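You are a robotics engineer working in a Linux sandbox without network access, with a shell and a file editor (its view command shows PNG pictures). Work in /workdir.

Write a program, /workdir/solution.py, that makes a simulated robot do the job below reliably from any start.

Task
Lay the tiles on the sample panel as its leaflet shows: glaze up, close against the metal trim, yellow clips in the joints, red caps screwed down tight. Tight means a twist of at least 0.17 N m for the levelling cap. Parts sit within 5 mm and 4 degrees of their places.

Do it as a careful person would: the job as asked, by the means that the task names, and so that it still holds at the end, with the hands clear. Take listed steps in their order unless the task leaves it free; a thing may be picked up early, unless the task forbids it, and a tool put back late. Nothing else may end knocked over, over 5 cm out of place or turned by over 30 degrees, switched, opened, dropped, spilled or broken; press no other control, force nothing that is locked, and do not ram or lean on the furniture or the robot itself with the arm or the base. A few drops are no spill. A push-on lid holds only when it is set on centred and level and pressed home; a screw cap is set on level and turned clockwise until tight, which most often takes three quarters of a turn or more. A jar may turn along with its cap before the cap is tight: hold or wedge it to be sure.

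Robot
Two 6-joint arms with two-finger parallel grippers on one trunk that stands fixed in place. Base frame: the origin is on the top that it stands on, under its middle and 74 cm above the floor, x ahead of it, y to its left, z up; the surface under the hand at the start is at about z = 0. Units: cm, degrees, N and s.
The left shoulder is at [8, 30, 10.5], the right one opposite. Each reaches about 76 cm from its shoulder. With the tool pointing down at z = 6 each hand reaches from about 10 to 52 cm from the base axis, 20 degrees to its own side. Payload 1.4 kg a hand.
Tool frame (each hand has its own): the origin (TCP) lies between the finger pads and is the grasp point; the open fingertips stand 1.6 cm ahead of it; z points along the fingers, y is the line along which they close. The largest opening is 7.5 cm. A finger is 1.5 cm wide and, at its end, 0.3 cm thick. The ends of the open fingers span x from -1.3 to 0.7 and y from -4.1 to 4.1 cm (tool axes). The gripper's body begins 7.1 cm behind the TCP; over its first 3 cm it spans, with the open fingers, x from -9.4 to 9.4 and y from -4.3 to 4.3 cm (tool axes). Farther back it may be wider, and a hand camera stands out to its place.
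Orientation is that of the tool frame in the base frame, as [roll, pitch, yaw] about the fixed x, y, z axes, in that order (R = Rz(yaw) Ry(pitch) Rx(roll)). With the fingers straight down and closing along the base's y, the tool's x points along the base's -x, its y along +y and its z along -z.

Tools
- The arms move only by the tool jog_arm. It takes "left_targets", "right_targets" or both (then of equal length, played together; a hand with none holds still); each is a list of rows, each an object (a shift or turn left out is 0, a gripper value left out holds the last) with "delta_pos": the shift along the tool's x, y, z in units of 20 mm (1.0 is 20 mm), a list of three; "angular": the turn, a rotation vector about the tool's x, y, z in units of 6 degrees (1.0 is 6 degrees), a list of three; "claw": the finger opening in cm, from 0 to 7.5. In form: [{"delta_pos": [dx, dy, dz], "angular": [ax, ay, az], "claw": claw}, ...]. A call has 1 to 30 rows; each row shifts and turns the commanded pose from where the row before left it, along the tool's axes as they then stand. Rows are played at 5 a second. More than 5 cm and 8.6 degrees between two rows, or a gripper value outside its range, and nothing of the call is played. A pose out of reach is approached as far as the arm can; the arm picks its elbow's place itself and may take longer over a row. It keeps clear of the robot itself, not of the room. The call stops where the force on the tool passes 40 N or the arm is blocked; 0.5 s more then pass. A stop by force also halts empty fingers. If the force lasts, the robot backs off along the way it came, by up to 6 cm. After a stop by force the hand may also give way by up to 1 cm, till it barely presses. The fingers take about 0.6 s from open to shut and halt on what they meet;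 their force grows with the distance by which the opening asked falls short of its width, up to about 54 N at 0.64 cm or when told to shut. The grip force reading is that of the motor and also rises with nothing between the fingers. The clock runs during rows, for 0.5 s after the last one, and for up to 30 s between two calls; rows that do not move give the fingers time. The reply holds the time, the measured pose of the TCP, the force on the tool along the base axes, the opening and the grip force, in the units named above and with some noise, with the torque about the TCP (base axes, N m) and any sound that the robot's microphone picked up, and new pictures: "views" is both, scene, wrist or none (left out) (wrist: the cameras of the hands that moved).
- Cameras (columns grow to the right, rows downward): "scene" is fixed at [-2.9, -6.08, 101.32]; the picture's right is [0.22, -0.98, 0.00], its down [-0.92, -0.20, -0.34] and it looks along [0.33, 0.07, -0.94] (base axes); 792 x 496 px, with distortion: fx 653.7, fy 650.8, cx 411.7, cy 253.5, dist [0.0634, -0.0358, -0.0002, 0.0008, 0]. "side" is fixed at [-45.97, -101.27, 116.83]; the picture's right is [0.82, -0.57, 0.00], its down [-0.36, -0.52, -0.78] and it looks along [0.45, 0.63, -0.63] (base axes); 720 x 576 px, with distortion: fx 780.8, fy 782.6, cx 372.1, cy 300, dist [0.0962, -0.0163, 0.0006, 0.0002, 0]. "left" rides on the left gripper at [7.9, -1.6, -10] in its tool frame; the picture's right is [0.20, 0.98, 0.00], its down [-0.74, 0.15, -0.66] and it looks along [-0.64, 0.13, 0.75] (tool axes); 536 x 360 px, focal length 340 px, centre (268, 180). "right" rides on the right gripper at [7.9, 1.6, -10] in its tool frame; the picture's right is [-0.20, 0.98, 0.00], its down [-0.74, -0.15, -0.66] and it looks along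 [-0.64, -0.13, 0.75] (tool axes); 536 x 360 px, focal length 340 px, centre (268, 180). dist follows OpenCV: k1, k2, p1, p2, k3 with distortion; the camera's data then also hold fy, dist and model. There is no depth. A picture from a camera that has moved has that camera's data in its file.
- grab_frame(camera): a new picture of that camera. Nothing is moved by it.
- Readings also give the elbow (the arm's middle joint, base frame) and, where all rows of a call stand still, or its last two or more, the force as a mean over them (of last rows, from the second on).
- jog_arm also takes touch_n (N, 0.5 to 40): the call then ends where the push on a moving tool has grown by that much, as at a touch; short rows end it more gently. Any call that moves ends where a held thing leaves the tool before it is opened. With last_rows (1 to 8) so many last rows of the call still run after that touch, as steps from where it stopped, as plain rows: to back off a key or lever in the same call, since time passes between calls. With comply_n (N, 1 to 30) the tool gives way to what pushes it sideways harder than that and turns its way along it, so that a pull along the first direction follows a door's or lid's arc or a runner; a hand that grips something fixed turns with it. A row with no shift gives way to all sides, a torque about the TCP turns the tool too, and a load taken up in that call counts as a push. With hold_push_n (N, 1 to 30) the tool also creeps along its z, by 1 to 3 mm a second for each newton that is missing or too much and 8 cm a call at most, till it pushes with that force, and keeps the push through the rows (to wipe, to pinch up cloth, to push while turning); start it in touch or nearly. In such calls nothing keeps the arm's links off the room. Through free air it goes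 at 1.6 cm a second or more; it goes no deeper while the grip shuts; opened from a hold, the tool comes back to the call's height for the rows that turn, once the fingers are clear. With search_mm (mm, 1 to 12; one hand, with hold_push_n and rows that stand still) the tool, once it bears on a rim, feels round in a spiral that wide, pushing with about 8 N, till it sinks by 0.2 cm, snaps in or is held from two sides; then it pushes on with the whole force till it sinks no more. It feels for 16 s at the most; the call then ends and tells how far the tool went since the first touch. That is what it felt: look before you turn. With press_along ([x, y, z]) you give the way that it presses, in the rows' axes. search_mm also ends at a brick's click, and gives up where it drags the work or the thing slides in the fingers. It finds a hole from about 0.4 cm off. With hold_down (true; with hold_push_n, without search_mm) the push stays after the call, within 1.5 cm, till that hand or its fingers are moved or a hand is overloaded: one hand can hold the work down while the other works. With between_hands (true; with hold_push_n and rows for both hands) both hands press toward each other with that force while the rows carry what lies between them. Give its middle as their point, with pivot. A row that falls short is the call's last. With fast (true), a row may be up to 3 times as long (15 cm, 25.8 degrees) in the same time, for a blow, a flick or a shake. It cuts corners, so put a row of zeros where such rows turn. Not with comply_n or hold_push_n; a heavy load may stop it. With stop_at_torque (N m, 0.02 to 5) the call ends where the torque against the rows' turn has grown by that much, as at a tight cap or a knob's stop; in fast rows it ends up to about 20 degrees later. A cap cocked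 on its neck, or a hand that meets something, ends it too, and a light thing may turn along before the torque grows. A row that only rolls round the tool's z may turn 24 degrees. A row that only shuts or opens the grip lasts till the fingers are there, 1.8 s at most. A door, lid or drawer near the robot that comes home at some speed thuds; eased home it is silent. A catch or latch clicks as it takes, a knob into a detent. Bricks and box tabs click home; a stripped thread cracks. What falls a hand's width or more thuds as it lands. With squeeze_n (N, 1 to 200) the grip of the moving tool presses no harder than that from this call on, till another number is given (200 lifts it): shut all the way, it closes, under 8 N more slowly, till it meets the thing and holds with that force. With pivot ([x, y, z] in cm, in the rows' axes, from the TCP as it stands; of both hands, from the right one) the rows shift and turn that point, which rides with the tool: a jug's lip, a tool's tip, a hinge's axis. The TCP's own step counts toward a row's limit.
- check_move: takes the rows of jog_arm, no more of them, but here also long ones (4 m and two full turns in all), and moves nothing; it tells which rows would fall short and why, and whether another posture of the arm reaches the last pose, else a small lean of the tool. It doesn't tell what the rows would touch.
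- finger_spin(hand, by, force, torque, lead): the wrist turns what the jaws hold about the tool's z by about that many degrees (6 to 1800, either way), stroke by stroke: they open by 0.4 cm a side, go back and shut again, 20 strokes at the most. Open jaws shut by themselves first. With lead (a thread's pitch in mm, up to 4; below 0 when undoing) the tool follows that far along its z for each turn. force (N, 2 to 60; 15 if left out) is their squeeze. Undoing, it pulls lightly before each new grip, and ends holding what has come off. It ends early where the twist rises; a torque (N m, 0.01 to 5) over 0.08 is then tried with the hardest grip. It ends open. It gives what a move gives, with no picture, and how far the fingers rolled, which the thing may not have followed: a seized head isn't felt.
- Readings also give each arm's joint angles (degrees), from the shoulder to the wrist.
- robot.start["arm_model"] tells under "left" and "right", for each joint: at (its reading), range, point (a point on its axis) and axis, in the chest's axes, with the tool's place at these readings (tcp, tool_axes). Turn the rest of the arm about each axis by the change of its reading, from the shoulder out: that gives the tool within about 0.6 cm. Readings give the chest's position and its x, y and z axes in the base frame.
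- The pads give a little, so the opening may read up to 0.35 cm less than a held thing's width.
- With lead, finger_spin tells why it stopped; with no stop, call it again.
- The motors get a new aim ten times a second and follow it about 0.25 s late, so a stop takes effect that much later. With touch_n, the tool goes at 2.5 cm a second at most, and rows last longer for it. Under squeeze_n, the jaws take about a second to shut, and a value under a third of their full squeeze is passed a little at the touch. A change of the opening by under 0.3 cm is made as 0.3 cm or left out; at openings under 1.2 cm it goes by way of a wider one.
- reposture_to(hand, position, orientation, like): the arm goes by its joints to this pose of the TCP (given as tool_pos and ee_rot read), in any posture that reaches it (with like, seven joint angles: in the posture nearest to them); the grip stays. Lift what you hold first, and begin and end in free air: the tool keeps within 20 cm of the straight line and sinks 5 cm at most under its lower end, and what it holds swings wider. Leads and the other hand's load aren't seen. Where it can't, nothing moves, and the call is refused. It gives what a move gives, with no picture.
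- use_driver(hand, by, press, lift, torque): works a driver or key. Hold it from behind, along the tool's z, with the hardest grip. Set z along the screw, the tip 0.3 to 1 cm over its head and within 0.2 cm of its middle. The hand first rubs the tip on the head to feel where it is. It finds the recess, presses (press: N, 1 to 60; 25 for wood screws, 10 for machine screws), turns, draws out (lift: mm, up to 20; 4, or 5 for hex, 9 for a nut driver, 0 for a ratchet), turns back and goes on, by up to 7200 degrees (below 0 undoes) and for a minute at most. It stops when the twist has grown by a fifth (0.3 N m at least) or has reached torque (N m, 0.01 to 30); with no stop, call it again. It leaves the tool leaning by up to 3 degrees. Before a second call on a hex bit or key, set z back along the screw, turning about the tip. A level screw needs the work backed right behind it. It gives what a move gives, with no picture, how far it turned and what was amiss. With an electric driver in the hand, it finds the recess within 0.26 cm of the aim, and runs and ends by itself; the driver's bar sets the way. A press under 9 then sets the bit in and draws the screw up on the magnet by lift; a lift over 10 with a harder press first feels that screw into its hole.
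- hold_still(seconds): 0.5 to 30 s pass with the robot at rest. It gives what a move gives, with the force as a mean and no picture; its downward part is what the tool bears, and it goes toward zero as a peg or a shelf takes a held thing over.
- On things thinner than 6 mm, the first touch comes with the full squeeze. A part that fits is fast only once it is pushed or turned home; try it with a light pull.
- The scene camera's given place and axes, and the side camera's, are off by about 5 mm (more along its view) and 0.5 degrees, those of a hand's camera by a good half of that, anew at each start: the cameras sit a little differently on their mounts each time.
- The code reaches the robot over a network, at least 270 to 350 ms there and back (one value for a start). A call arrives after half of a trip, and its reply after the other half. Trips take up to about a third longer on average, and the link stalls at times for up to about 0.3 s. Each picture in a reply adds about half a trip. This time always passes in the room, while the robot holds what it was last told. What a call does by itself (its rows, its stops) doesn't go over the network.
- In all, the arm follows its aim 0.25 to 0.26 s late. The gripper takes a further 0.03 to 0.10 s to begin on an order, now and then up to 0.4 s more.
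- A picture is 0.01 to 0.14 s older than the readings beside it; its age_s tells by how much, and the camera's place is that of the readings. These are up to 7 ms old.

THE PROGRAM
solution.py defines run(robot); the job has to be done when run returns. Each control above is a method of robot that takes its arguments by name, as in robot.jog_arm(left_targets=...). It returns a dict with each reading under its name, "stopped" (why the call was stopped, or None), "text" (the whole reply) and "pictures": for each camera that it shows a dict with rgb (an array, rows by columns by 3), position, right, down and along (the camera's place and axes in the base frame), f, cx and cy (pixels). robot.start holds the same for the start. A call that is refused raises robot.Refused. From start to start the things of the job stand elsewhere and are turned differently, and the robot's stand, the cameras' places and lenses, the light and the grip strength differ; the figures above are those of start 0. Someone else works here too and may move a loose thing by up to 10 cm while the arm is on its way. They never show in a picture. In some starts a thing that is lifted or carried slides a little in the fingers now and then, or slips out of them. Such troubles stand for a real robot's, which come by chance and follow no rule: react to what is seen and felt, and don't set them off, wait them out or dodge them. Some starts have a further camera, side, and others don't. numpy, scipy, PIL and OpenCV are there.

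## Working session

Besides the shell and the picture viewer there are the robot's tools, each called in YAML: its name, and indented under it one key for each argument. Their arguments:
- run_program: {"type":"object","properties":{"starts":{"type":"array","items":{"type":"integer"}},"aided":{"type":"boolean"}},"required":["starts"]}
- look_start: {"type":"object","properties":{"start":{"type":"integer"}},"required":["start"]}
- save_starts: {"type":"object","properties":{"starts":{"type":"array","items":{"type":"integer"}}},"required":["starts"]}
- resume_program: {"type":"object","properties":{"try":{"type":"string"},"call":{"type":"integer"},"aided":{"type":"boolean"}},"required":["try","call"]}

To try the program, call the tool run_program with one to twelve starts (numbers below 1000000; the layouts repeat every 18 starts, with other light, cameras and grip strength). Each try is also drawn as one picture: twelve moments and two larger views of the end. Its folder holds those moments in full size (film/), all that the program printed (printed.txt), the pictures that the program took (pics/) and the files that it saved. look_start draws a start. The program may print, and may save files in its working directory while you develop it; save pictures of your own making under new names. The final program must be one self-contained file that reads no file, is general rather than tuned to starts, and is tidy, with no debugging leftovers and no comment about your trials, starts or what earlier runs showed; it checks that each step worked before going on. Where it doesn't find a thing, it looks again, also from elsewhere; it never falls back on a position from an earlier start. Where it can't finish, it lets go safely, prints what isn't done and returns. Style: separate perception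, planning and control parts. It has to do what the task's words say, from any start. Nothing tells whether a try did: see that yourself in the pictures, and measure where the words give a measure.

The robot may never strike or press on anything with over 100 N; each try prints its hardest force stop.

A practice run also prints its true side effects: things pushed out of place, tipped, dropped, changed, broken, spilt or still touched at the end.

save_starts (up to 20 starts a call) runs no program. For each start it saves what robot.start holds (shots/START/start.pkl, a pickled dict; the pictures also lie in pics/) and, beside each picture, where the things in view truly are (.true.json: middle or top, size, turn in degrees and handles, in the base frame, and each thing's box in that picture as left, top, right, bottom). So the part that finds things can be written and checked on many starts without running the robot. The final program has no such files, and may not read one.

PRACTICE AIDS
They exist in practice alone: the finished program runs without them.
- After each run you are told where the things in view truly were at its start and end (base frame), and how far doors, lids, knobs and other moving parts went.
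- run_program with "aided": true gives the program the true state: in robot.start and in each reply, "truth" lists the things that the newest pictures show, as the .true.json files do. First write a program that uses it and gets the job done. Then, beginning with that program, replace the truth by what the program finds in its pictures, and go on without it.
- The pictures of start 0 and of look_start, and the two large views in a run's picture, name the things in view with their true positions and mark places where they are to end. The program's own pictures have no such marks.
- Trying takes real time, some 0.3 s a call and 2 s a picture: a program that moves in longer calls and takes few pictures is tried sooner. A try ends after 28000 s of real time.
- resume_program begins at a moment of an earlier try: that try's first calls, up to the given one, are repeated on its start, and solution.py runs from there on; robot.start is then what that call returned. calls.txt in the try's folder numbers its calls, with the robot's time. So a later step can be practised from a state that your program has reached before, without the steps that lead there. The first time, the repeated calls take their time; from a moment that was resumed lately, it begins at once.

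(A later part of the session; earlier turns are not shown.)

```bash
cd /workdir && cat src/50_planning*
```

```text
# ======================================================================================
# Planning
# ======================================================================================

def tool_pose(tip, heading, lean=0.0):
    """The tool with its fingertips at a point, its camera looking along the heading, and its
    fingers leaning that way from straight down."""
    turn = rotation(heading * EZ) @ rotation(-lean * EY) @ np.diag([-1.0, 1, -1])
    return make_pose(tip - FINGERTIP * turn[:, 2], turn)


def screwing(place, level, heading, lean):
    """The tool at the neck of a cap whose underside is at this level."""
    return tool_pose(np.r_[place[:2], level + NECK_START + 0.1 + BLADE * np.sin(lean)], heading, lean)


def backed(tool, distance):
    return shifted(tool, -distance * tool[:3, 2])


def wire(corners, spacing):
    """Points along the edges of a box, or of a piece given as two sections of four corners."""
    pairs = [(i, i + 4) for i in range(4)] + [(i + k, (i + 1) % 4 + k) for i in range(4) for k in (0, 4)]
    return np.vstack([corners] + [along(corners[i], corners[j], int(norm(corners[i] - corners[j]) / spacing))[0]
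                                  for i, j in pairs])


def box_wire(low, high, spacing):
    return wire(box(low, high)[[0, 1, 3, 2, 4, 5, 7, 6]], spacing)


@functools.lru_cache(maxsize=None)
def gripper_points(opening):
    fingers = [wire(piece, 0.5 if piece[:, 2].max() > -2 else 1.0) for piece in finger_pieces(opening)]
    points = np.vstack(fingers + [box_wire(*PALM, 1.5), box_wire(*CAMERA_BODY, 1.8)])
    return np.unique(points.round(2), axis=0)


def part_points(kind):
    return kind.corners if kind is CAP else np.vstack([box_wire(*size, 0.6) for size in kind.boxes])


class Obstacles:
    """Upright prisms, each a rectangle grown by a radius. Fingertips may come close to the
    top of those that parts lie on."""

    TALL, NEAR = 99.0, 0.3

    def __init__(self, bench, but=()):
        self.rows = []
        self.add_box(bench.board, (-200, -200, 0), (200, 200, 0), self.NEAR)
        for size in (BOARD, *RAILS):
            self.add_box(bench.board, *size, self.NEAR)
        self.add_box(bench.panel, PANEL_LOW, np.r_[PANEL_HIGH[:2], RIB_TOP], self.NEAR)
        for trim in TRIMS:
            self.add_box(bench.panel, *trim, self.NEAR)
        for start, top in ((3.3, 1.5), (4.4, 4), (6.2, 8), (8.8, 13), (11.8, 26)):
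            self.add_box(bench.board, (start, -60, 0), (40, 30, top))
        self.add_post((0, 0), 5.0, 3.0)
        self.add_post((0, 0), 3.8, self.TALL)
        for chain in bench.calibration.chains.values():
            self.add_box(make_pose(chain.base * (1, 1, 0)), (-6, -11, 0), (4.5, 11, 2.2))
        for part in bench.parts:
            if part.held or part in but:
                continue
            if part.kind.shape != "tile" and not part.sure:
                self.add_post(part.middle, 2.8, part.pose[2, 3] + 4.6)
            elif part.kind is CAP and tilt_of(part.pose) < 35 * DEG:
                for radius, height in ((SKIRT_RADIUS, 1.0), (NECK_RADIUS + 0.1, CAP_HEIGHT)):
                    self.add_post(apply(part.pose, 0.8 * height * EZ), radius, apply(part.pose, ring(radius, height))[:, 2].max())
            else:
                for size in part.kind.boxes:
                    self.add_box(part.pose, *size, self.NEAR * (part.kind.shape == "tile"))
        self.rows = np.array(self.rows, np.float32)

    def add_post(self, centre, radius, top):
        self.rows.append((centre[0], centre[1], 1, 0, 0, 0, radius, top, 0))

    def add_box(self, pose, low, high, allowance=0.0):
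        corners = apply(pose, box(low, high))
        centre, size, angle = cv2.minAreaRect(corners[:, :2].astype(np.float32))
        self.rows.append((*centre, np.cos(angle * DEG), np.sin(angle * DEG), size[0] / 2, size[1] / 2, 0,
                          corners[:, 2].max(), allowance))

    def gaps(self, points):
        """How far each point is beside each prism, and how far above it."""
        x, y, cosine, sine, half_x, half_y, radius, top, _ = self.rows.T
        points = points.astype(np.float32)
        dx, dy = points[:, :1] - x, points[:, 1:2] - y
        beside = np.hypot(np.maximum(np.abs(dx * cosine + dy * sine) - half_x, 0),
                          np.maximum(np.abs(dy * cosine - dx * sine) - half_y, 0)) - radius
        return beside, points[:, 2:] - top

    def clearance(self, points):
        beside, above = self.gaps(points)
        return np.maximum(np.where(beside > 0, beside, -9), above + self.rows[:, 8]).min()

    def lift(self, points, side, height):
        """How much higher the points must be to pass with these margins over all that is not tall."""
        beside, above = self.gaps(points)
        return max(0.0, ((height - above) * (beside < side) * (self.rows[:, 7] < self.TALL)).max())


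class Grip:
    """A way to hold a part: the tool's pose in the part's frame, and the part's width between the pads.
    A steep grip takes a part that lies on its side."""

    def __init__(self, height, heading, lean, width, cost=0.0, offset=0.0):
        self.steep = abs(lean) > 45
        self.pose = tool_pose((0, offset, height + BLADE * abs(np.sin(lean * DEG)) * (not self.steep)), heading * DEG, lean * DEG)
        self.pose = backed(self.pose, -0.2 * self.steep * (1 + width))
        self.width, self.cost = width, cost + (lean / 14) ** 2
        self.opening = min(width + (2.8 if width < 2 else 2.2), WIDEST)


STEM_SIDES, STEEP = ((90, STEM[0], 0), (0, STEM[1], 5)), (60, 75, 88, -60, -75, -88)
GRIPS = {"tile": [Grip(0.15, 90, lean, TILE[0]) for lean in (0, 8, 16, 24, 32, -12)],
         "clip": [Grip(2.0, heading, lean, width, cost) for lean in (0, 10, 20, 30, -12, -24) for heading, width, cost in STEM_SIDES],
         "cap": [Grip(1.6, 0, lean, 2 * NECK_RADIUS) for lean in (0, 12, 24, -15)]}
SPARE_GRIPS = {"tile": [Grip(0.3, 90, lean, TILE[0], 9 + abs(offset), offset) for lean in (0, 20) for offset in (0, 2, -2, 3.5, -3.5)],
               "clip": [Grip(2.1, heading, lean, width, cost) for lean in STEEP for heading, width, cost in STEM_SIDES],
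               "cap": [Grip(2.2, 0, lean, 2 * NECK_RADIUS) for lean in STEEP]}
SYMMETRIES = {shape: [flat_pose((0, 0, 0), yaw * DEG) for yaw in range(0, 360, step)]
              for shape, step in (("tile", 180), ("clip", 180), ("cap", 20))}
SKEWS = {"tile": [[(0, 0, 0)]],
         "clip": [[(0, 0, 0)], list(itertools.product((0, -15, 15), (0,), (0, -18, 18))),
                  list(itertools.product((0, -25, 25), (0,), (0, -30, 30)))],
         "cap": [[(0, 0, 0)], [(-15, 0, 0), (15, 0, 0)]]}


class Planner:
    """Chooses hands, grips, viewpoints and paths."""

    CLEAR, HOVER, UNREACHABLE = 0.3, 3.5, 30.0
    PARKED = np.array([62, -28, 108, 62, 90, 0]) * DEG

    def __init__(self, bench):
        self.bench, self.calibration, self.chains = bench, bench.calibration, bench.calibration.chains

    def parked(self, hand):
        return self.PARKED * (SIDE[hand] * np.sign(self.chains[hand].axes[0, 2]), 1, 1, 1, 1, 1)

    def posture(self, hand, tool, seed=None):
        """The joint readings for a true pose of the tool, or None if it is beyond the joints' limits."""
        chain = self.chains[hand]
        if seed is None and (norm(tool[:2, 3] - chain.base[:2]) > 68 or abs(chain.seed(tool)[5]) > 135 * DEG):
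            return None
        angles = self.calibration.angles_for(hand, tool, seed)
        return angles if angles is not None and chain.slack(angles) >= 0 else None

    def room(self, hand, angles, points):
        """How far points of the tool stay from the arm's own column and upper arm."""
        tool, joints, _ = self.chains[hand].forward(angles)
        points, gaps = apply(tool, points), []
        for first, second in ((joints[0] * (1, 1, 0), joints[1]), (joints[1], joints[2])):
            share = np.clip((points - first) @ (second - first) / norm(second - first) ** 2, 0, 1)
            gaps.append(norm(points - first - np.outer(share, second - first), axis=1).min())
        return min(gaps) - 5.3

    def strain(self, hand, angles):
        """A cost that grows near the joints' limits and with the wrist turned far."""
        return max(0.0, 1 - self.chains[hand].slack(angles) / (12 * DEG)) ** 2 * 2 + 0.15 * angles[5] ** 2

    def reach_cost(self, hand, tools, opening, obstacles, clear=CLEAR):
        """What it costs to pass through these tool poses; None if one is out of reach or not clear."""
        angles, cost = None, 0.0
        for tool in tools:
            angles = self.posture(hand, tool, angles)
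            if angles is None or self.room(hand, angles, gripper_points(round(opening, 1))) < 0:
                return None
            cost = max(cost, self.strain(hand, angles))
        clearance = min(obstacles.clearance(apply(tool, gripper_points(round(opening, 1)))) for tool in tools)
        return cost + 3 * max(0.0, 0.45 - clearance) if clearance >= clear else None

    def take(self, hand, part, grip, obstacles):
        """The cost of taking a part with this grip, and the tool's pose in the part's frame. A light
        part may be taken askew, since the pads turn it square as they shut."""
        options = []
        for skews in SKEWS[part.kind.shape]:
            for symmetry, skew in itertools.product(SYMMETRIES[part.kind.shape], skews):
                relative = symmetry @ grip.pose @ turn_about(0.7 * EZ, rotation(np.array(skew) * DEG))
                tool = part.pose @ relative
                if tool[2, 2] < -0.7:
                    cost = self.reach_cost(hand, (tool, backed(tool, self.HOVER)), grip.opening, obstacles)
                    if cost is not None:
                        options.append((cost + (norm(skew) / 14) ** 2, relative))
            if options or grip.width == STEM[1]:
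                break
        return min(options, key=lambda option: option[0], default=None)

    def nearly_laid(self, slot, part):
        """Whether a loose part lies so that it need only be pushed home or screwed down."""
        low, high, turn, tilt = {"tile": ((-3.5, -2.5, -0.2), (0.4, 0.4, 0.2), 8, 2),
                                 "clip": ((-5, -0.2, -0.1), (0.3, 0.2, 0.1), 5, 3),
                                 "cap": ((-0.7, -0.7, -0.4), (0.7, 0.7, 1.3), 180, 12)}[slot.kind.shape]
        shift, yaw = self.bench.offset(slot, part)
        return (shift > low).all() and (shift < high).all() and abs(yaw) < turn * DEG and tilt_of(part.pose) < tilt * DEG

    def lay(self, hand, slot, grip_pose, width, obstacles, clear=CLEAR, near=None):
        """The cost of laying a part that is held so, and the pose in which it is set down; if a
        pose is given, one that is turned little from it."""
        shape, options = slot.kind.shape, []
        for short in {"tile": (1.2, 1.6, 2.0), "clip": (2.6,), "cap": (0.0,)}[shape]:
            for symmetry in SYMMETRIES[shape]:
                pose = self.bench.panel @ shifted(slot.pose, (-short, -0.8 * (shape == "tile"), 0)) @ symmetry
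                tool = pose @ grip_pose
                tools = [tool, shifted(tool, (3.7 if shape == "cap" else 2.0) * EZ)]
                cost = self.reach_cost(hand, tools, width + 0.7, obstacles, clear)
                if cost is not None:
                    options.append((cost + short + (0 if near is None else 9 * norm(step_between(near, pose)[3:])), pose))
            if options:
                break
        return min(options, key=lambda option: option[0], default=None)

    def takes(self, part, grips):
        obstacles = Obstacles(self.bench, [part])
        options = {(hand, grip): self.take(hand, part, grip, obstacles) for hand in HANDS for grip in grips}
        return {key: option for key, option in options.items() if option is not None}

    def lays(self, slot, but):
        obstacles = Obstacles(self.bench, but + slot.beneath())
        options = {(hand, grip): self.lay(hand, slot, grip.pose, grip.width, obstacles)
                   for hand in HANDS for grip in GRIPS[slot.kind.shape]}
        return {key: option for key, option in options.items() if option is not None}

    def route(self, takes, lays):
        """The cheapest (cost, hand, grip, tool's pose at the part) that serves both to take and to lay."""
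        options = [(cost + lays[hand, grip][0] + grip.cost, hand, grip, relative)
                   for (hand, grip), (cost, relative) in takes.items() if (hand, grip) in lays]
        return min(options, key=lambda option: option[0], default=(self.UNREACHABLE, None, None, None))

    def choose(self, slots):
        """The part for the first of these slots, so that the others can be served too, and its route.
        A part that lies on the panel or on another tile goes first."""
        parts = self.bench.loose(slots[0].kind)
        takes = [self.takes(part, GRIPS[part.kind.shape]) for part in parts]
        routes = [[self.route(take, lays) for take in takes] for lays in (self.lays(slot, parts) for slot in slots[:len(parts)])]
        urgent = [self.bench.on_panel(part.middle, 2) or part.pose[2, 3] > RACK_TOP + 0.4 and part.kind.shape == "tile" for part in parts]
        order = min(itertools.permutations(range(len(parts)), len(routes)),
                    key=lambda order: (not urgent[order[0]], sum(row[i][0] for row, i in zip(routes, order)) + 0.05 * routes[0][order[0]][0]))
        return (parts[order[0]], *routes[0][order[0]][1:])

    def spots(self, part, helper):
        """Free, level places for a part, the handiest for that hand first."""
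        bench, base = self.bench, self.chains[helper].base
        others = [apply(other.pose, footprint(other.kind)) for other in bench.parts if other is not part and not other.held]
        others = np.vstack(others + [apply(bench.panel, box_wire(PANEL_LOW, PANEL_HIGH, 1))])[:, :2]
        under = footprint(part.kind) + 0.8 * np.sign(footprint(part.kind))
        spots = [bench.board @ make_pose((x, y, RACK_TOP)) for x in RACK_PLACES for y in RACKS if part.kind.shape == "tile"]
        for x, y in itertools.product(np.arange(-36.8, -22, 1.5), np.arange(-50, 20, 2.5)):
            pose = bench.board @ make_pose((x, y, 0))
            heights = bench.heights(apply(pose, under), part)
            if np.ptp(heights) < 0.05 and heights[0] < BOARD_TOP + 0.05:
                spots.append(shifted(pose, heights[0] * EZ))
        gaps = [norm(apply(pose, footprint(part.kind))[:, None, :2] - others, axis=2).min() for pose in spots]
        costs = [abs(norm((pose[:3, 3] - base)[:2]) - 30) + 3 * max(0.0, 4.5 - gap) + 0.15 * norm(pose[:3, 3] - part.middle)
                 for pose, gap in zip(spots, gaps)]
        return [spots[i] for i in np.argsort(costs) if gaps[i] > 2.2]

    def aside(self, hand, part, grip_pose, opening, helper):
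        """A pose to put a part down in, from which the helper can take it again; None if there is none.
        A part in a steep grip may be let go at a slant from which it falls on its feet."""
        obstacles, kind = Obstacles(self.bench, [part]), part.kind
        lean = -np.arcsin(np.clip(grip_pose[2, 0], -1, 1))
        slants = [0.0] if abs(lean) < 40 * DEG else np.sign(lean) * np.array([15, 25, 38]) * DEG
        yaws = np.arange(0, 360, 180 if kind.shape == "tile" else 30) * DEG
        for spot in self.spots(part, helper)[:40]:
            options = []
            for yaw, slant in itertools.product(yaws, slants):
                upright = spot @ flat_pose((0, 0, 0), yaw)
                pose = resting_pose(kind, upright[:3, :3] @ rotation(slant * grip_pose[:3, 1]), spot[:3, 3], spot[2, 3])
                tool = pose @ grip_pose
                cost = self.reach_cost(hand, (tool, shifted(tool, 2 * EZ)), opening, obstacles)
                again = cost is not None and self.take(helper, Part(kind, upright), GRIPS[kind.shape][0], obstacles)
                if again:
                    options.append((cost + again[0] + 3 * abs(slant), pose))
            if options:
                return min(options, key=lambda option: option[0])[1]
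        return None

    def helper(self, slot):
        """The hand that lays a part in the slot most easily."""
        lays = self.lays(slot, self.bench.loose(slot.kind))
        if not lays:
            raise Setback(f"no hand reaches the place of the {slot}")
        return min(lays, key=lambda key: lays[key][0] + key[1].cost)[0]

    def detour(self, part, helper):
        """The hand, grip and tool's pose with which a part can be moved to a better place, or None."""
        takes = self.takes(part, GRIPS[part.kind.shape] + SPARE_GRIPS[part.kind.shape])
        for hand, grip in sorted(takes, key=lambda key: takes[key][0] + 0.2 * key[1].cost)[:6]:
            if self.aside(hand, part, grip.pose, grip.width + 1.2, helper) is not None:
                return hand, grip, takes[hand, grip][1]
        return None

    def strokes(self, slot, opening):
        """The hand and the lean with which a cap is best screwed down, and the headings of a stroke."""
        obstacles, options = Obstacles(self.bench, [slot.part] + slot.beneath()), []
        for hand, lean in itertools.product(HANDS, np.array([0, 10, 20, 30]) * DEG):
            run = []
            for heading in np.arange(200, -201, -10) * DEG:
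                tools = [screwing(slot.part.pose[:3, 3], level, heading, lean) for level in (THREAD_START + 0.3, TILE_TOP)]
                run = run + [heading] if self.reach_cost(hand, tools, opening, obstacles) is not None else []
                if len(run) > 5:
                    options.append((2 * lean - min(len(run), 19) * 10 * DEG + 0.01 * abs(np.mean(run[-19:])), hand, lean, run[-19:]))
        if not options:
            raise Setback(f"the {slot} cannot be reached for turning")
        return min(options, key=lambda option: option[0])[1:]

    def viewpoints(self, hand, target, heading=None, lean=15 * DEG, distance=7.5, opening=WIDEST):
        """Tool poses from which the hand's camera sees a point, with their costs, the best first."""
        obstacles, options = Obstacles(self.bench), []
        for own_heading, own_lean in itertools.product(np.arange(-180, 180, 15) * DEG, np.array([-15, 0, 15, 30]) * DEG):
            tool = tool_pose(np.zeros(3), own_heading, own_lean)
            tool[:3, 3] = target - tool[:3, :3] @ (-1.5, 0, distance)
            angles = self.posture(hand, tool)
            body = gripper_points(opening)
            if angles is not None and min(obstacles.clearance(apply(tool, body)), self.room(hand, angles, body)) > 1.0:
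                aside = 0 if heading is None else 2 * (1 - np.cos(own_heading - heading))
                options.append((self.strain(hand, angles) + 2 * aside + 3 * (own_lean - lean) ** 2, tool))
        return sorted(options, key=lambda option: option[0])

    def pusher(self, hand, part, contact, direction, travel, near):
        """The pose, near a given one, in which the shut fingers touch a part to push it.
        For a clip the fingertips lead, so that they meet its stem low down and do not tip it."""
        obstacles, options = Obstacles(self.bench, [part]), []
        slant, height, thickness = (20 * DEG, 0.85, 0.3) if part.kind is CLIP else (0.0, 0.2, 0.38)
        for turn, lean in itertools.product((90, -90), (0, 8, 16, 24, 32, -12)):
            heading = np.arctan2(direction[1], direction[0]) + turn * DEG
            tip = contact + (height + BLADE * abs(np.sin(lean * DEG))) * EZ - thickness * direction
            tool = turn_about(tip, rotation(slant * np.cross(direction, EZ))) @ tool_pose(tip, heading, lean * DEG)
            tools = [shifted(tool, shift) for shift in (2.5 * EZ - 0.6 * direction, -0.6 * direction, (travel - 0.4) * direction)]
            cost = self.reach_cost(hand, tools, 0.0, obstacles)
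            if cost is not None:
                options.append((cost + (lean / 20) ** 2 + norm(step_between(near, tool)[3:]), tool))
        return min(options, key=lambda option: option[0])[1] if options else None

    def path(self, hand, start, goal, opening, load=None):
        """Three runs of postures: up from the start, across above all things, and down to the goal.
        load holds the points of a carried part in the tool's frame."""
        chain, obstacles = self.chains[hand], Obstacles(self.bench)
        body = gripper_points(round(opening, 1))
        body = body if load is None else np.vstack([body, load])
        way = step_between(chain.forward(start)[0], chain.forward(goal)[0])
        count = 2 + int(max(norm(way[:3]) / 1.2, np.abs(goal - start).max() / (4 * DEG)))
        line = start + np.linspace(0, 1, count)[:, None] * (goal - start)

        def raised(angles, height, outward=0.0):
            pose = chain.forward(angles)[0]
            shift = height * EZ + outward * unit((pose[:3, 3] - chain.base) * (1, 1, 0))
            return chain.nearest(shifted(pose, shift), angles) if norm(shift) > 0.01 else angles

        def widened(detours, needs):
            slope = 0.5 * np.maximum(np.abs(np.subtract.outer(np.arange(count), np.arange(count))) - 1, 0)
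            return (np.where(needs > 0, detours + needs, detours) - slope).max(1)

        across, heights, outwards = line, np.zeros(count), np.zeros(count)
        for _ in range(4):
            lifts = np.array([obstacles.lift(apply(self.calibration.tool(hand, angles), body), 1.2, 1.5) for angles in across])
            pinches = np.array([-self.room(hand, angles, body) for angles in across])
            if max(lifts.max(), pinches.max()) < 0.25:
                break
            heights, outwards = widened(heights, lifts), widened(outwards, pinches)
            outwards[[0, -1]] = 0
            across = [raised(*detour) for detour in zip(line, heights, outwards)]
        if min(obstacles.clearance(apply(self.calibration.tool(hand, angles), body)) for angles in across) < 0:
            raise Setback("no clear path is found")
        up, down = ([raised(end, height) for height in np.linspace(0, top, 2 + int(top))]
                    for end, top in ((start, heights[0]), (goal, heights[-1])))
        return up if heights[0] > 0.05 else [], across, down[::-1] if heights[-1] > 0.05 else []
```

```bash
cd /workdir && cat src/70_job*
```

```text
# ======================================================================================
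# The job
# ======================================================================================

class Job:
    """Works through the leaflet, checking each step and trying it again after a setback."""

    ATTEMPTS = 8
    TIGHT, TIGHT_ENOUGH = 0.38, 0.27
    AROUND_CAP = 2 * NECK_RADIUS + 1.8

    def __init__(self, robot):
        self.link = Link(robot)
        self.bench = Bench(Calibration(robot.start))
        self.planner, self.eyes = Planner(self.bench), Eyes(self.link, self.bench)
        self.arms = {hand: Arm(self.link, hand, self.planner) for hand in HANDS}
        self.slots, self.upset = leaflet(), False

    # ---- The whole ----

    def work(self):
        self.persist(self.prepare)
        for slot in self.slots:
            self.persist(self.fill, slot)

    def persist(self, step, *arguments):
        for _ in range(self.ATTEMPTS):
            try:
                if self.upset:
                    self.recover()
                return step(*arguments)
            except Setback as setback:
                print(f"Setback: {setback}.")
                self.upset = True
        raise Setback("a step fails again and again")

    def fill(self, slot):
        set_down, finish = {"tile": (self.lay_tile, self.align_tile), "clip": (self.lay_clip, self.slide_clip),
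                            "cap": (self.lay_cap, self.tighten)}[slot.kind.shape]
        arm = None if slot.part is not None else self.fetch(slot)
        if arm is not None:
            set_down(arm, slot)
        finish(slot)
        slot.done = True

    def recover(self):
        for arm in self.arms.values():
            self.free(arm)
        self.scan()
        self.upset = False

    def free(self, arm):
        """Gets a hand empty and clear of the work, whatever it was doing."""
        if arm.parked:
            return
        arm.relax()
        if arm.load is None and arm.opening > 1:
            arm.grip(min(arm.opening + 0.8, WIDEST))
        arm.rise(2.5)
        arm.command = arm.reading
        if arm.load is not None and arm.load.kind is not CLIP and arm.opening < 0.6:
            arm.let_go(sure=False)
        if arm.load is not None:
            with contextlib.suppress(Setback):
                self.eyes.look(arm)
            self.put_aside(arm, arm.hand)

    def leave(self):
        """Ends with both hands empty and away from the work."""
        for arm in self.arms.values():
            for _ in range(3):
                with contextlib.suppress(Setback):
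                    self.free(arm)
                    arm.park()

    # ---- Looking ----

    def use(self, hand):
        """That hand's arm, with the other one out of its way."""
        for other in HANDS:
            if other != hand:
                self.arms[other].park()
        return self.arms[hand]

    def scan(self, anew=False):
        """Looks over the whole bench with both arms aside."""
        for arm in self.arms.values():
            arm.park()
        view = self.eyes.scene(self.link.picture("scene"), self.arms.values())
        self.eyes.find_panel(view, anew)
        if anew:
            self.bench.board = self.bench.panel
        self.eyes.find_loose_parts(view)

    def prepare(self):
        """Finds the kit, and learns how each arm and its camera stand to the panel."""
        start = self.link.robot.start["pictures"]
        self.eyes.find_panel(self.eyes.scene(start["scene"], self.arms.values()), anew=True)
        self.bench.board = self.bench.panel
        for hand, arm in self.arms.items():
            self.eyes.learn_mount(arm, start[hand])
        self.scan(anew=True)
        for hand in ("right", "left"):
            self.calibrate(self.use(hand))

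    def calibrate(self, arm):
        side, seen = SIDE[arm.hand], 0
        stations = [(-11, 5, -10, 15), (-9, 2, -70, 15), (-12, 8, 30, 0), (-13, 0, -35, 30), (-8, 9, 0, 15)]
        for x, y, heading, lean in stations:
            target = apply(self.bench.panel, (x, PANEL_MIDDLE[1] + side * y, RIB_TOP))
            options = self.planner.viewpoints(arm.hand, target, side * heading * DEG, lean * DEG, 9.0)
            if options:
                arm.go_to(options[0][1], claw=WIDEST if seen == 0 else 4.0 / seen)
                seen += self.eyes.look(arm, learn_mount=True).shows_panel
            if seen == 3:
                return
        if seen == 0:
            raise Setback(f"the {arm.hand} hand does not see the panel")

    def views_of(self, point, distance):
        """Views of a point from near by, each from another side."""
        options = sorted(((cost + 0.04 * norm(point - arm.chain.base) + 0.5 * arm.parked, arm.hand, tool)
                          for arm in self.arms.values()
                          for cost, tool in self.planner.viewpoints(arm.hand, point, distance=distance)),
                         key=lambda option: option[0])
        while options:
            _, hand, tool = options[0]
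            arm = self.use(hand)
            arm.go_to(tool, claw=WIDEST)
            view = self.eyes.look(arm)
            self.eyes.detect(view)
            yield view
            options = [option for option in options if norm(step_between(tool, option[2])[3:]) > 40 * DEG]

    def inspect(self, part):
        """Measures a part from near by, or strikes it off the list if it is not there."""
        for view in itertools.islice(self.views_of(part.middle, 7.5), 3):
            if part.sure or part.kind.shape == "tile" and self.eyes.measure(view, part):
                return
        self.bench.parts.remove(part)

    def survey(self, kind):
        """Measures the loose parts of a kind; tiles on their rack are measured as they are taken."""
        while doubtful := [part for part in self.bench.loose(kind) if not (part.sure or self.bench.on_rack(part))]:
            self.inspect(doubtful[0])
        if not self.bench.loose(kind):
            raise Setback(f"no loose {kind.name} is found")

    # ---- Fetching a part ----

    def fetch(self, slot):
        """Takes a part for the slot into a hand that can lay it, and gives that arm; gives None if
        a part lies there already."""
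        waiting = [slot] + [other for other in self.slots if other.kind is slot.kind and other.part is None and other is not slot]
        for _ in range(4):
            self.survey(slot.kind)
            for part in self.bench.loose(slot.kind):
                if self.planner.nearly_laid(slot, part):
                    slot.part, part.slot = part, slot
                    return None
            part, hand, grip, relative = self.planner.choose(waiting)
            if hand is not None:
                return self.take(self.use(hand), part, grip, relative)
            self.make_reachable(part, self.planner.helper(slot))
        raise Setback(f"no {slot.kind.name} can be brought to its place")

    def make_reachable(self, part, helper):
        """Stands a part up or hands it over by way of the bench, or else clears the room around it."""
        neighbours = sorted((other for other in self.bench.parts if other.loose and norm(other.middle - part.middle) < 9),
                            key=lambda other: norm(other.middle - part.middle))
        for other in neighbours:
            if not other.sure:
                return self.inspect(other)
        for other in neighbours:
            detour = self.planner.detour(other, helper)
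            if detour is not None:
                return self.put_aside(self.take(self.use(detour[0]), other, *detour[1:]), helper)
        raise Setback(f"a {part.kind.name} lies where no hand can take it")

    def take(self, arm, part, grip, relative):
        hover = backed(part.pose @ relative, Planner.HOVER)
        arm.go_to(hover, claw=grip.opening)
        for _ in range(3):
            if not self.eyes.measure(self.eyes.look(arm), part):
                part.sure = False
                raise Setback(f"the {part.kind.name} is not where it was")
            tool = part.pose @ relative
            hover = backed(tool, Planner.HOVER)
            if norm(step_between(arm.tool, hover)[:3]) < 1.5:
                break
            arm.go_to(hover)
        arm.glide(hover, backed(tool, 1.2))
        arm.correct()
        arm.glide(tool, speed=0.6)
        arm.settle(tool, 0.12, tries=1)
        arm.grip(0.0)
        if not grip.width - 0.5 < arm.opening < grip.width + 0.4:
            part.sure = False
            arm.grip(grip.opening)
            raise Setback(f"the fingers miss the {part.kind.name}")
        arm.load, arm.in_hand, arm.taken_at, part.held = part, inv(grip.pose), tool, True
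        away = -0.5 * self.bench.panel[:3, 0] * (part.kind is CLIP and self.bench.on_panel(part.middle))
        arm.glide(shifted(tool, away), shifted(tool, away + 1.5 * EZ), speed=0.6)
        self.eyes.look(arm)
        return arm

    def put_aside(self, arm, helper):
        """Sets the held part down upright in a free place, or else back where it was."""
        part, opening = arm.load, min(arm.opening + 1.5, WIDEST)
        pose = self.planner.aside(arm.hand, part, inv(arm.in_hand), opening, helper)
        tool = arm.taken_at if pose is None else pose @ inv(arm.in_hand)
        arm.go_to(shifted(tool, 2 * EZ))
        arm.glide(shifted(tool, 0.7 * EZ))
        arm.correct()
        arm.glide(shifted(tool, -0.2 * EZ), speed=0.3, wait=1)
        arm.relax()
        arm.let_go(sure=False)
        arm.grip(opening)
        arm.rise(3.0)

    def bring(self, arm, slot, offset):
        """Carries the held part to an offset from where it is to be set down, and measures there
        how it is held. Gives the pose to set it down in, in the panel's frame."""
        pose = None
        for arrived in (False, True, True, True):
            obstacles = Obstacles(self.bench, slot.beneath())
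            option = self.planner.lay(arm.hand, slot, inv(arm.in_hand), arm.opening, obstacles, 0.1, pose)
            if option is None:
                raise Setback(f"the {slot.kind.name} cannot be laid as it is held")
            pose, local = option[1], inv(self.bench.panel) @ option[1]
            off = step_between(self.bench.panel @ shifted(local, offset), arm.load.pose)
            if arrived and norm(off[:3]) < 1.0 and norm(off[3:]) < 6 * DEG:
                return local
            arm.go_to(self.holding(arm, shifted(local, offset)))
            self.eyes.look(arm)
        raise Setback(f"the {slot.kind.name} does not come to its place")

    def holding(self, arm, local):
        """The tool's pose that gives the held part this pose in the panel's frame."""
        return self.bench.panel @ local @ inv(arm.in_hand)

    def release(self, arm, slot, level, opening):
        """Lets go of a part that stands level in its slot, or short of it."""
        part = slot.part = arm.load
        arm.let_go(sure=True)
        part.pose, part.slot = flat_pose(np.r_[part.pose[:2, 3], level], yaw_of(part.pose)), slot
        arm.grip(opening)

    def vacate(self, slot):
        """Counts the slot's part as loose again, and gives the setback to raise."""
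        slot.part.slot, slot.part.sure, slot.part, slot.done = None, False, None, False
        return Setback(f"the {slot} is not seen where it was laid")

    # ---- Tiles ----

    def lay_tile(self, arm, slot):
        """Sets the tile down a finger's room short of its place."""
        local = self.bring(arm, slot, 1.6 * EZ)
        arm.correct()
        arm.glide(self.holding(arm, shifted(local, 0.4 * EZ)), speed=0.5)
        arm.settle(self.holding(arm, shifted(local, 0.4 * EZ)), 0.15, tries=1)
        arm.glide(self.holding(arm, shifted(local, -0.1 * EZ)), speed=0.3, wait=1)
        arm.relax()
        self.release(arm, slot, RIB_TOP, TILE[0] + 0.7)
        arm.rise(1.8)

    def align_tile(self, slot):
        for _ in range(2):
            self.push_home(slot, 0)
            self.push_home(slot, 1)
            shift, turn = self.bench.offset(slot, slot.part)
            if shift[0] > -0.25 and abs(turn) < 1.5 * DEG:
                return
        if shift[0] < -0.45 or abs(turn) > 3 * DEG:
            raise Setback(f"the {slot} lies askew")

    def push_home(self, slot, axis):
        """Pushes a tile or clip with shut fingers towards the far trim (axis 0) or the left trim
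        (axis 1), until a look across that axis shows it at its place."""
        part, within = slot.part, ((0.6, 0.3 * (slot.kind is CLIP), 0), (0.25, 1.2, 0))[axis]
        leads = (0.0, 0.7) if part.kind is CLIP else (0.35, (1.4, 1.7)[axis])
        extra, expected = 0.35 * (part.kind is CLIP or (slot.row, slot.column)[axis] == 0), None
        for tolerance in (0.12, 0.18, 0.24, 0.32, 0.38):
            arm, direction, touching, _ = self.plan_push(slot, axis, self.arms.values())
            self.use(arm.hand).go_to(shifted(touching, 2.5 * EZ - 0.6 * direction), claw=0.0)
            if self.eyes.locate(self.eyes.look(arm), part, within)[axis] > 0.08:
                raise self.vacate(slot)
            if part.kind is CLIP and abs(self.bench.offset(slot, part)[0][1]) > 0.3:
                raise self.vacate(slot)
            _, direction, touching, gap = self.plan_push(slot, axis, [arm])
            if gap < tolerance:
                return
            extra += 0.0 if expected is None else np.clip(gap - expected, 0, 0.3)
            arm.correct()
            arm.glide(shifted(touching, 1.2 * EZ - 0.6 * direction), shifted(touching, -0.6 * direction), speed=0.7)
            arm.correct()
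            expected = arm.advance(shifted(touching, (gap + extra) * direction), direction, *leads)
            part.pose = shifted(part.pose, min(-self.bench.offset(slot, part)[0][axis], gap + extra - expected) * direction)
            arm.rise(2.0, -0.5 * direction)
        raise Setback(f"the {slot} does not come to its place")

    def plan_push(self, slot, axis, arms):
        """The arm and direction of a push, the tool's pose at first touch, and the way to go from there.
        A tile that lies askew is pushed nearer to the end that lags."""
        part, panel = slot.part, self.bench.panel
        shift, turn = self.bench.offset(slot, part)
        gap, aside = -shift[axis], 0.0
        if part.kind.shape == "tile" and axis == 0 and abs(turn) > 0.8 * DEG:
            aside = np.clip(21 * turn / max(gap, 0.01), -5.5, 5.5)
        size = STEM if part.kind is CLIP else TILE
        contact = part.pose[:3, 3] + panel[:3, :3] @ rotation(turn * EZ) @ (aside * EY - np.eye(3)[axis] * size / 2)
        gap += aside * turn
        for arm in sorted(arms, key=lambda arm: arm.parked):
            tool = self.planner.pusher(arm.hand, part, contact, panel[:3, axis], max(0.0, gap), arm.tool)
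            if tool is not None:
                return arm, panel[:3, axis], tool, gap
        raise Setback(f"the {slot} cannot be reached for a push")

    # ---- Clips ----

    def lay_clip(self, arm, slot):
        """Sets the clip down with one side of its foot on the rib beside its lane, so that the other
        side drops into the lane. Takes it again, moves it over until that side meets the opposite rib,
        and lets it fall flat."""
        local = shifted(self.bring(arm, slot, np.array([0, 0.3, 1.6])), (0, 0.3, RIB_TOP - SLAB_TOP + 0.1))
        across, tool = self.bench.panel[:3, 1], self.holding(arm, local)
        arm.correct()
        arm.glide(tool, speed=0.4)
        arm.settle(tool, 0.12, tries=1)
        self.release(arm, slot, SLAB_TOP, 0.9)
        slot.part.pose = self.bench.panel @ make_pose((local[0, 3], *slot.pose[1:3, 3]))
        arm.grip(0.0)
        arm.glide(shifted(tool, -0.85 * across), shifted(tool, -0.45 * across), speed=0.25)
        arm.grip(1.4)
        arm.rise(3.2)

    def slide_clip(self, slot):
        self.push_home(slot, 0)

    # ---- Caps ----

    def lay_cap(self, arm, slot):
        """Lowers the cap over the stem, circling a little if it catches, until it rests on the thread."""
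        local = self.bring(arm, slot, (STEM_TOP - TILE_TOP + 0.9) * EZ)
        local[:2, 3] = (local + inv(self.bench.panel) @ slot.under.part.pose)[:2, 3] / 2

        def at(level):
            return self.holding(arm, shifted(local, (level - TILE_TOP) * EZ))

        arm.correct()
        arm.glide(at(STEM_TOP + 0.4), speed=0.5)
        arm.settle(at(STEM_TOP + 0.4))
        for level in np.linspace(STEM_TOP, THREAD_START - 0.3, 4)[1:]:
            for radius in (0.0, 0.3, 0.6):
                circle = [shifted(at(level), offset) for offset in ring(radius, 0, 6) if radius]
                arm.glide(*circle, at(level), speed=0.35, wait=1)
                if (arm.tool @ arm.in_hand)[2, 3] < max(level, THREAD_START) + 0.4:
                    break
            else:
                raise Setback("the cap does not go over the stem")
        arm.relax()
        self.release(arm, slot, THREAD_START, self.AROUND_CAP)

    def check_cap(self, arm, slot):
        """The level of a cap's underside, by a look at it."""
        if self.eyes.locate(self.eyes.look(arm), slot.part, (0.25, 0.25, 0.85)).max() > 0.3:
            raise self.vacate(slot)
        if norm(self.bench.offset(slot, slot.part)[0][:2]) > 0.8:
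            raise self.vacate(slot)
        return slot.part.pose[2, 3]

    def tighten(self, slot):
        """Screws the cap down stroke by stroke until the twist shows that it is tight."""
        hand, lean, headings = self.planner.strokes(slot, self.AROUND_CAP)
        arm = self.use(hand)
        arm.go_to(screwing(slot.part.pose[:3, 3], slot.part.pose[2, 3] + 0.3, headings[0], lean), claw=self.AROUND_CAP)
        level = np.clip(self.check_cap(arm, slot), TILE_TOP, THREAD_START)
        screw = Screwing(arm, slot.part.pose[:3, 3], level, lean, headings, self.bench.panel[:3, 0])
        peak, strained = 0.0, 0
        while peak < (self.TIGHT if strained < 3 else self.TIGHT_ENOUGH):
            if screw.turned > 4.5 * 360 * DEG:
                raise Setback(f"the {slot} does not become tight")
            screw.take_hold(self.AROUND_CAP)
            if screw.stroke():
                peak = max(peak, screw.strain(self.TIGHT))
                strained += peak > 0.15
            arm.grip(self.AROUND_CAP)
            slot.part.pose[2, 3] = screw.level
        if self.check_cap(arm, slot) > TILE_TOP + 0.45:
            raise Setback(f"the {slot} binds above the tiles")
        arm.rise(2.0)


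def run(robot):
    job = Job(robot)
    try:
        job.work()
    except Setback as setback:
        print(f"Giving up: {setback}.")
    job.leave()
    undone = [str(slot) for slot in job.slots if not slot.done]
    print("Not done: " + "; ".join(undone) + "." if undone else "All tiles, clips and caps are in place.")
```

```bash
cd /workdir && cat src/60_control*
```

```text
# ======================================================================================
# Control
# ======================================================================================

class Link:
    """The robot and its newest readings."""

    def __init__(self, robot):
        self.robot, self.readings, self.tools = robot, {}, {}
        self.take_in(robot.start)

    def take_in(self, reply):
        self.readings.update(reply)
        for hand in HANDS:
            if f"{hand}_ee_rot" in reply:
                roll, pitch, yaw = np.array(reply[f"{hand}_ee_rot"]) * DEG
                turn = rotation(yaw * EZ) @ rotation(pitch * EY) @ rotation(roll * EX)
                self.tools[hand] = make_pose(reply[f"{hand}_tool_pos"], turn)

    def call(self, control, **arguments):
        try:
            reply = getattr(self.robot, control)(**arguments)
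        except self.robot.Refused as refusal:
            raise Setback(f"{control} is refused: {refusal}") from refusal
        self.take_in(reply)
        return reply

    def picture(self, camera):
        return self.call("grab_frame", camera=camera)["pictures"][camera]


def paced(poses, speed):
    """One pose a row along a run of poses, easing in and out. speed is in cm a row."""
    steps = np.array([step_between(first, second) for first, second in zip(poses, poses[1:])])
    efforts = np.maximum(norm(steps[:, :3], axis=1) / speed, norm(steps[:, 3:], axis=1) / (7.5 * DEG))
    marks = np.r_[0, np.cumsum(efforts + 1e-9)]
    if marks[-1] < 0.5:
        return [poses[-1]]
    strides = np.r_[0.5, np.ones(int(np.ceil(max(0, marks[-1] - 0.9)))), 0.4]
    places = np.interp(np.cumsum(strides) / strides.sum() * marks[-1], marks, np.arange(len(poses)))
    return [between(poses[int(p)], poses[int(p) + 1], p % 1) for p in places[:-1]] + [poses[-1]]


class Arm:
    """One arm. Its methods take true poses of the tool; the command is kept in the readings' terms."""

    def __init__(self, link, hand, planner):
        self.link, self.hand, self.planner = link, hand, planner
        self.calibration, self.chain = planner.calibration, planner.chains[hand]
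        self.command, self.trim = self.reading, np.zeros(6)
        self.load, self.in_hand, self.taken_at = None, np.eye(4), None

    @property
    def reading(self):
        return self.link.tools[self.hand]

    @property
    def angles(self):
        return np.array(self.link.readings[f"{self.hand}_joint angles"])[self.chain.used] * DEG

    @property
    def opening(self):
        return float(self.link.readings[f"{self.hand}_grip_width"])

    @property
    def twist(self):
        """The torque on the tool about the vertical, against a clockwise turn."""
        return float(self.link.readings[f"{self.hand}_torque"][2])

    @property
    def tool(self):
        return self.calibration.tool(self.hand, self.angles, self.reading)

    @property
    def parked(self):
        return np.abs(self.angles - self.planner.parked(self.hand)).max() < 5 * DEG

    def hulls(self):
        """Rough convex pieces of the whole arm."""
        points, ball = self.chain.forward(self.angles)[1], box((-3.5,) * 3, (3.5,) * 3)
        links = [np.vstack([first + ball, second + ball]) for first, second in zip(points, points[1:])]
        return links + [apply(self.reading, gripper_points(WIDEST))]

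    def play(self, commands, claw=None, claw_row=0, **options):
        """Sends the commands, one a row. Gives why the robot stopped, or None."""
        rows = []
        for before, after in zip([self.command] + commands, commands):
            step = step_between(np.eye(4), inv(before) @ after)
            rows.append({"delta_pos": (step[:3] / 2).tolist(), "angular": (step[3:] / (6 * DEG)).tolist()})
        if claw is not None:
            rows[min(claw_row, len(rows) - 1)]["claw"] = float(np.clip(claw, 0, WIDEST))
        for first in range(0, len(rows), 30):
            reply = self.link.call("jog_arm", **{f"{self.hand}_targets": rows[first:first + 30]}, **options)
            self.command = commands[first:first + 30][-1]
            if reply["stopped"]:
                self.command, self.trim = self.reading, np.zeros(6)
                if self.load is not None and "left the tool" in reply["stopped"]:
                    self.let_go(sure=False)
                return reply["stopped"]
        return None

    def let_go(self, sure):
        """Notes that the load is no longer in the hand."""
        part, self.load = self.load, None
        part.pose, part.held, part.sure = self.tool @ self.in_hand, False, sure

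    def run(self, commands, claw=None, **options):
        stop = self.play(commands, claw, **options)
        if stop:
            raise Setback(f"the {self.hand} arm stopped: {stop}")

    def commands_for(self, tools):
        angles = self.angles
        for tool in tools:
            angles = self.calibration.angles_for(self.hand, tool, angles)
            if angles is None or self.chain.slack(angles) < -2.5 * DEG:
                raise Setback(f"a pose is out of the {self.hand} arm's reach")
            yield nudged(self.chain.forward(angles)[0], self.trim)

    def glide(self, *tools, speed=1.0, claw=None, wait=0):
        """Moves in straight lines through the poses, and stays for so many rows."""
        commands = [self.command]
        for command in self.commands_for(tools):
            commands += paced([commands[-1], command], speed)
        self.run(commands[1:] + commands[-1:] * wait, claw)

    def sweep(self, tools, claw=None, **options):
        """Moves through closely spaced poses without a halt. Gives why the robot stopped, or None."""
        return self.play(paced([self.command, *self.commands_for(tools)], 1.0), claw, **options)

    def rise(self, height, aside=np.zeros(3)):
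        """Moves aside and then up, leaning the tool if the wrist cannot keep its turn."""
        start = shifted(self.reading, aside)
        top = self.chain.forward(self.chain.nearest(shifted(start, height * EZ), self.angles))[0]
        self.run(paced([self.command, nudged(start, self.trim)], 0.6) + paced([nudged(start, self.trim), nudged(top, self.trim)], 1.0))

    def settle(self, tool, tolerance=0.08, tries=3):
        """Trims the command until the tool stands at a pose in free air."""
        for _ in range(tries):
            error = step_between(self.tool, tool)
            if norm(error[:2]) < tolerance and abs(error[2]) < 1.5 * tolerance and norm(error[3:]) < 0.8 * DEG:
                return
            self.correct(0.8)
            self.glide(tool)

    def correct(self, gain=1.0):
        """Notes how far the tool trails its command in free air, for the moves that follow."""
        lag = step_between(self.reading, self.command)
        if norm(lag[:3]) > 1.5 or norm(lag[3:]) > 4 * DEG:
            raise Setback(f"the {self.hand} hand is held up")
        self.trim = self.trim + gain * (lag - self.trim)

    def advance(self, tool, direction, least, most):
        """Pushes on to a pose. The arm gives like a spring, so the command leads the tool by at least
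        and at most so much. Gives how far the tool stays short."""
        ahead = least
        while True:
            self.glide(shifted(tool, ahead * direction), speed=0.35)
            short = (tool - self.tool)[:3, 3] @ direction
            if short < 0.07 or ahead + short > most - 0.1:
                return short
            ahead = min(most - short, ahead + short + 0.05)

    def relax(self):
        """Takes the command back to where the tool is, so that it presses on nothing."""
        self.run(paced([self.command, self.reading], 1.0))
        self.trim = np.zeros(6)

    def grip(self, opening, **options):
        self.run([self.command], opening, **options)

    def travel(self, goal, claw=None):
        """Goes over all things to a posture."""
        start = self.chain.inverse(self.command, self.angles)
        load = None if self.load is None else apply(self.in_hand, part_points(self.load.kind))
        runs = self.planner.path(self.hand, self.angles if start is None else start, goal, max(self.opening, claw or 0), load)
        commands, starts = [self.command], []
        for postures in runs:
            starts.append(len(commands))
            if len(postures):
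                poses = [commands[-1]] + [self.chain.forward(angles)[0] for angles in postures[1:]]
                commands += paced(poses, 3.0 if len(postures) > 8 else 1.6)
        self.trim = np.zeros(6)
        self.run(commands[1:] + commands[-1:], claw, claw_row=starts[1] if starts[1] > 1 else 0)
        self.command = between(self.command, self.reading, 0.3)
        self.correct(0.3)

    def go_to(self, tool, claw=None):
        angles = self.planner.posture(self.hand, tool)
        if angles is None:
            raise Setback(f"a pose is out of the {self.hand} arm's reach")
        self.travel(angles, claw)

    def park(self):
        if not self.parked:
            self.travel(self.planner.parked(self.hand))


class Screwing:
    """Turns a cap clockwise about its stem, in strokes between the first and the last of some headings.
    The tiles give way a little under a tight cap, so the hand then bears towards the far trim."""

    STEP, LEAD = 3 * DEG, 0.7

    def __init__(self, arm, place, level, lean, headings, to_trim):
        self.arm, self.place, self.start_level, self.lean, self.to_trim = arm, place, level, lean, to_trim
        self.first, self.last = headings[0], headings[-1]
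        self.heading, self.turned = self.first, 0.0

    @property
    def level(self):
        return max(TILE_TOP, self.start_level - THREAD_PITCH * self.turned / (2 * np.pi))

    def tool(self):
        return screwing(self.place, self.level - 0.05, self.heading, self.lean)

    def turn_to(self, heading, holding):
        """The tool's poses on the way to a heading; the cap follows if it is held."""
        for step in np.linspace(self.heading, heading, 2 + int(abs(heading - self.heading) / (10 * DEG)))[1:]:
            self.heading, self.turned = step, self.turned + holding * (self.heading - step)
            yield self.tool()

    def take_hold(self, opening):
        stop = self.arm.sweep(self.turn_to(self.first, False), opening)
        if stop:
            raise Setback(f"the {self.arm.hand} arm stopped: {stop}")
        self.arm.correct(0.6)
        self.arm.settle(self.tool(), 0.12, tries=2)
        self.arm.grip(0.0)
        if abs(self.arm.opening - 2 * NECK_RADIUS) > 0.45:
            raise Setback("the fingers miss the cap")

    def stroke(self):
        """Turns to the end of the stroke. Tells whether the cap resisted on the way."""
        stop = self.arm.sweep(self.turn_to(self.last, True), stop_at_torque=0.14)
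        if stop:
            short = (yaw_of(self.arm.tool @ inv(self.tool())) + np.pi / 2) % (2 * np.pi) - np.pi / 2
            self.heading, self.turned = self.heading + short, self.turned - short
        return bool(stop)

    def strain(self, twist):
        """Turns on in small steps until the twist is reached, the stroke ends or the cap proves to run
        freely. Gives the highest twist."""
        twists, lead = [0.0], self.LEAD * self.to_trim
        while self.heading > self.last and twists[-1] < twist and (len(twists) < 7 or max(twists[-6:]) > 0.12):
            tools = self.turn_to(self.heading - self.STEP, True)
            self.arm.glide(*(shifted(tool, lead * (max(twists) > 0.12)) for tool in tools), wait=3)
            twists.append(self.arm.twist)
        if max(twists) > 0.12:
            unwound = self.heading + yaw_of(self.arm.reading @ inv(self.arm.command)) + 0.7 * self.STEP
            self.arm.glide(*(shifted(tool, lead) for tool in self.turn_to(unwound, False)), wait=2)
            self.arm.relax()
        return max(twists)
```

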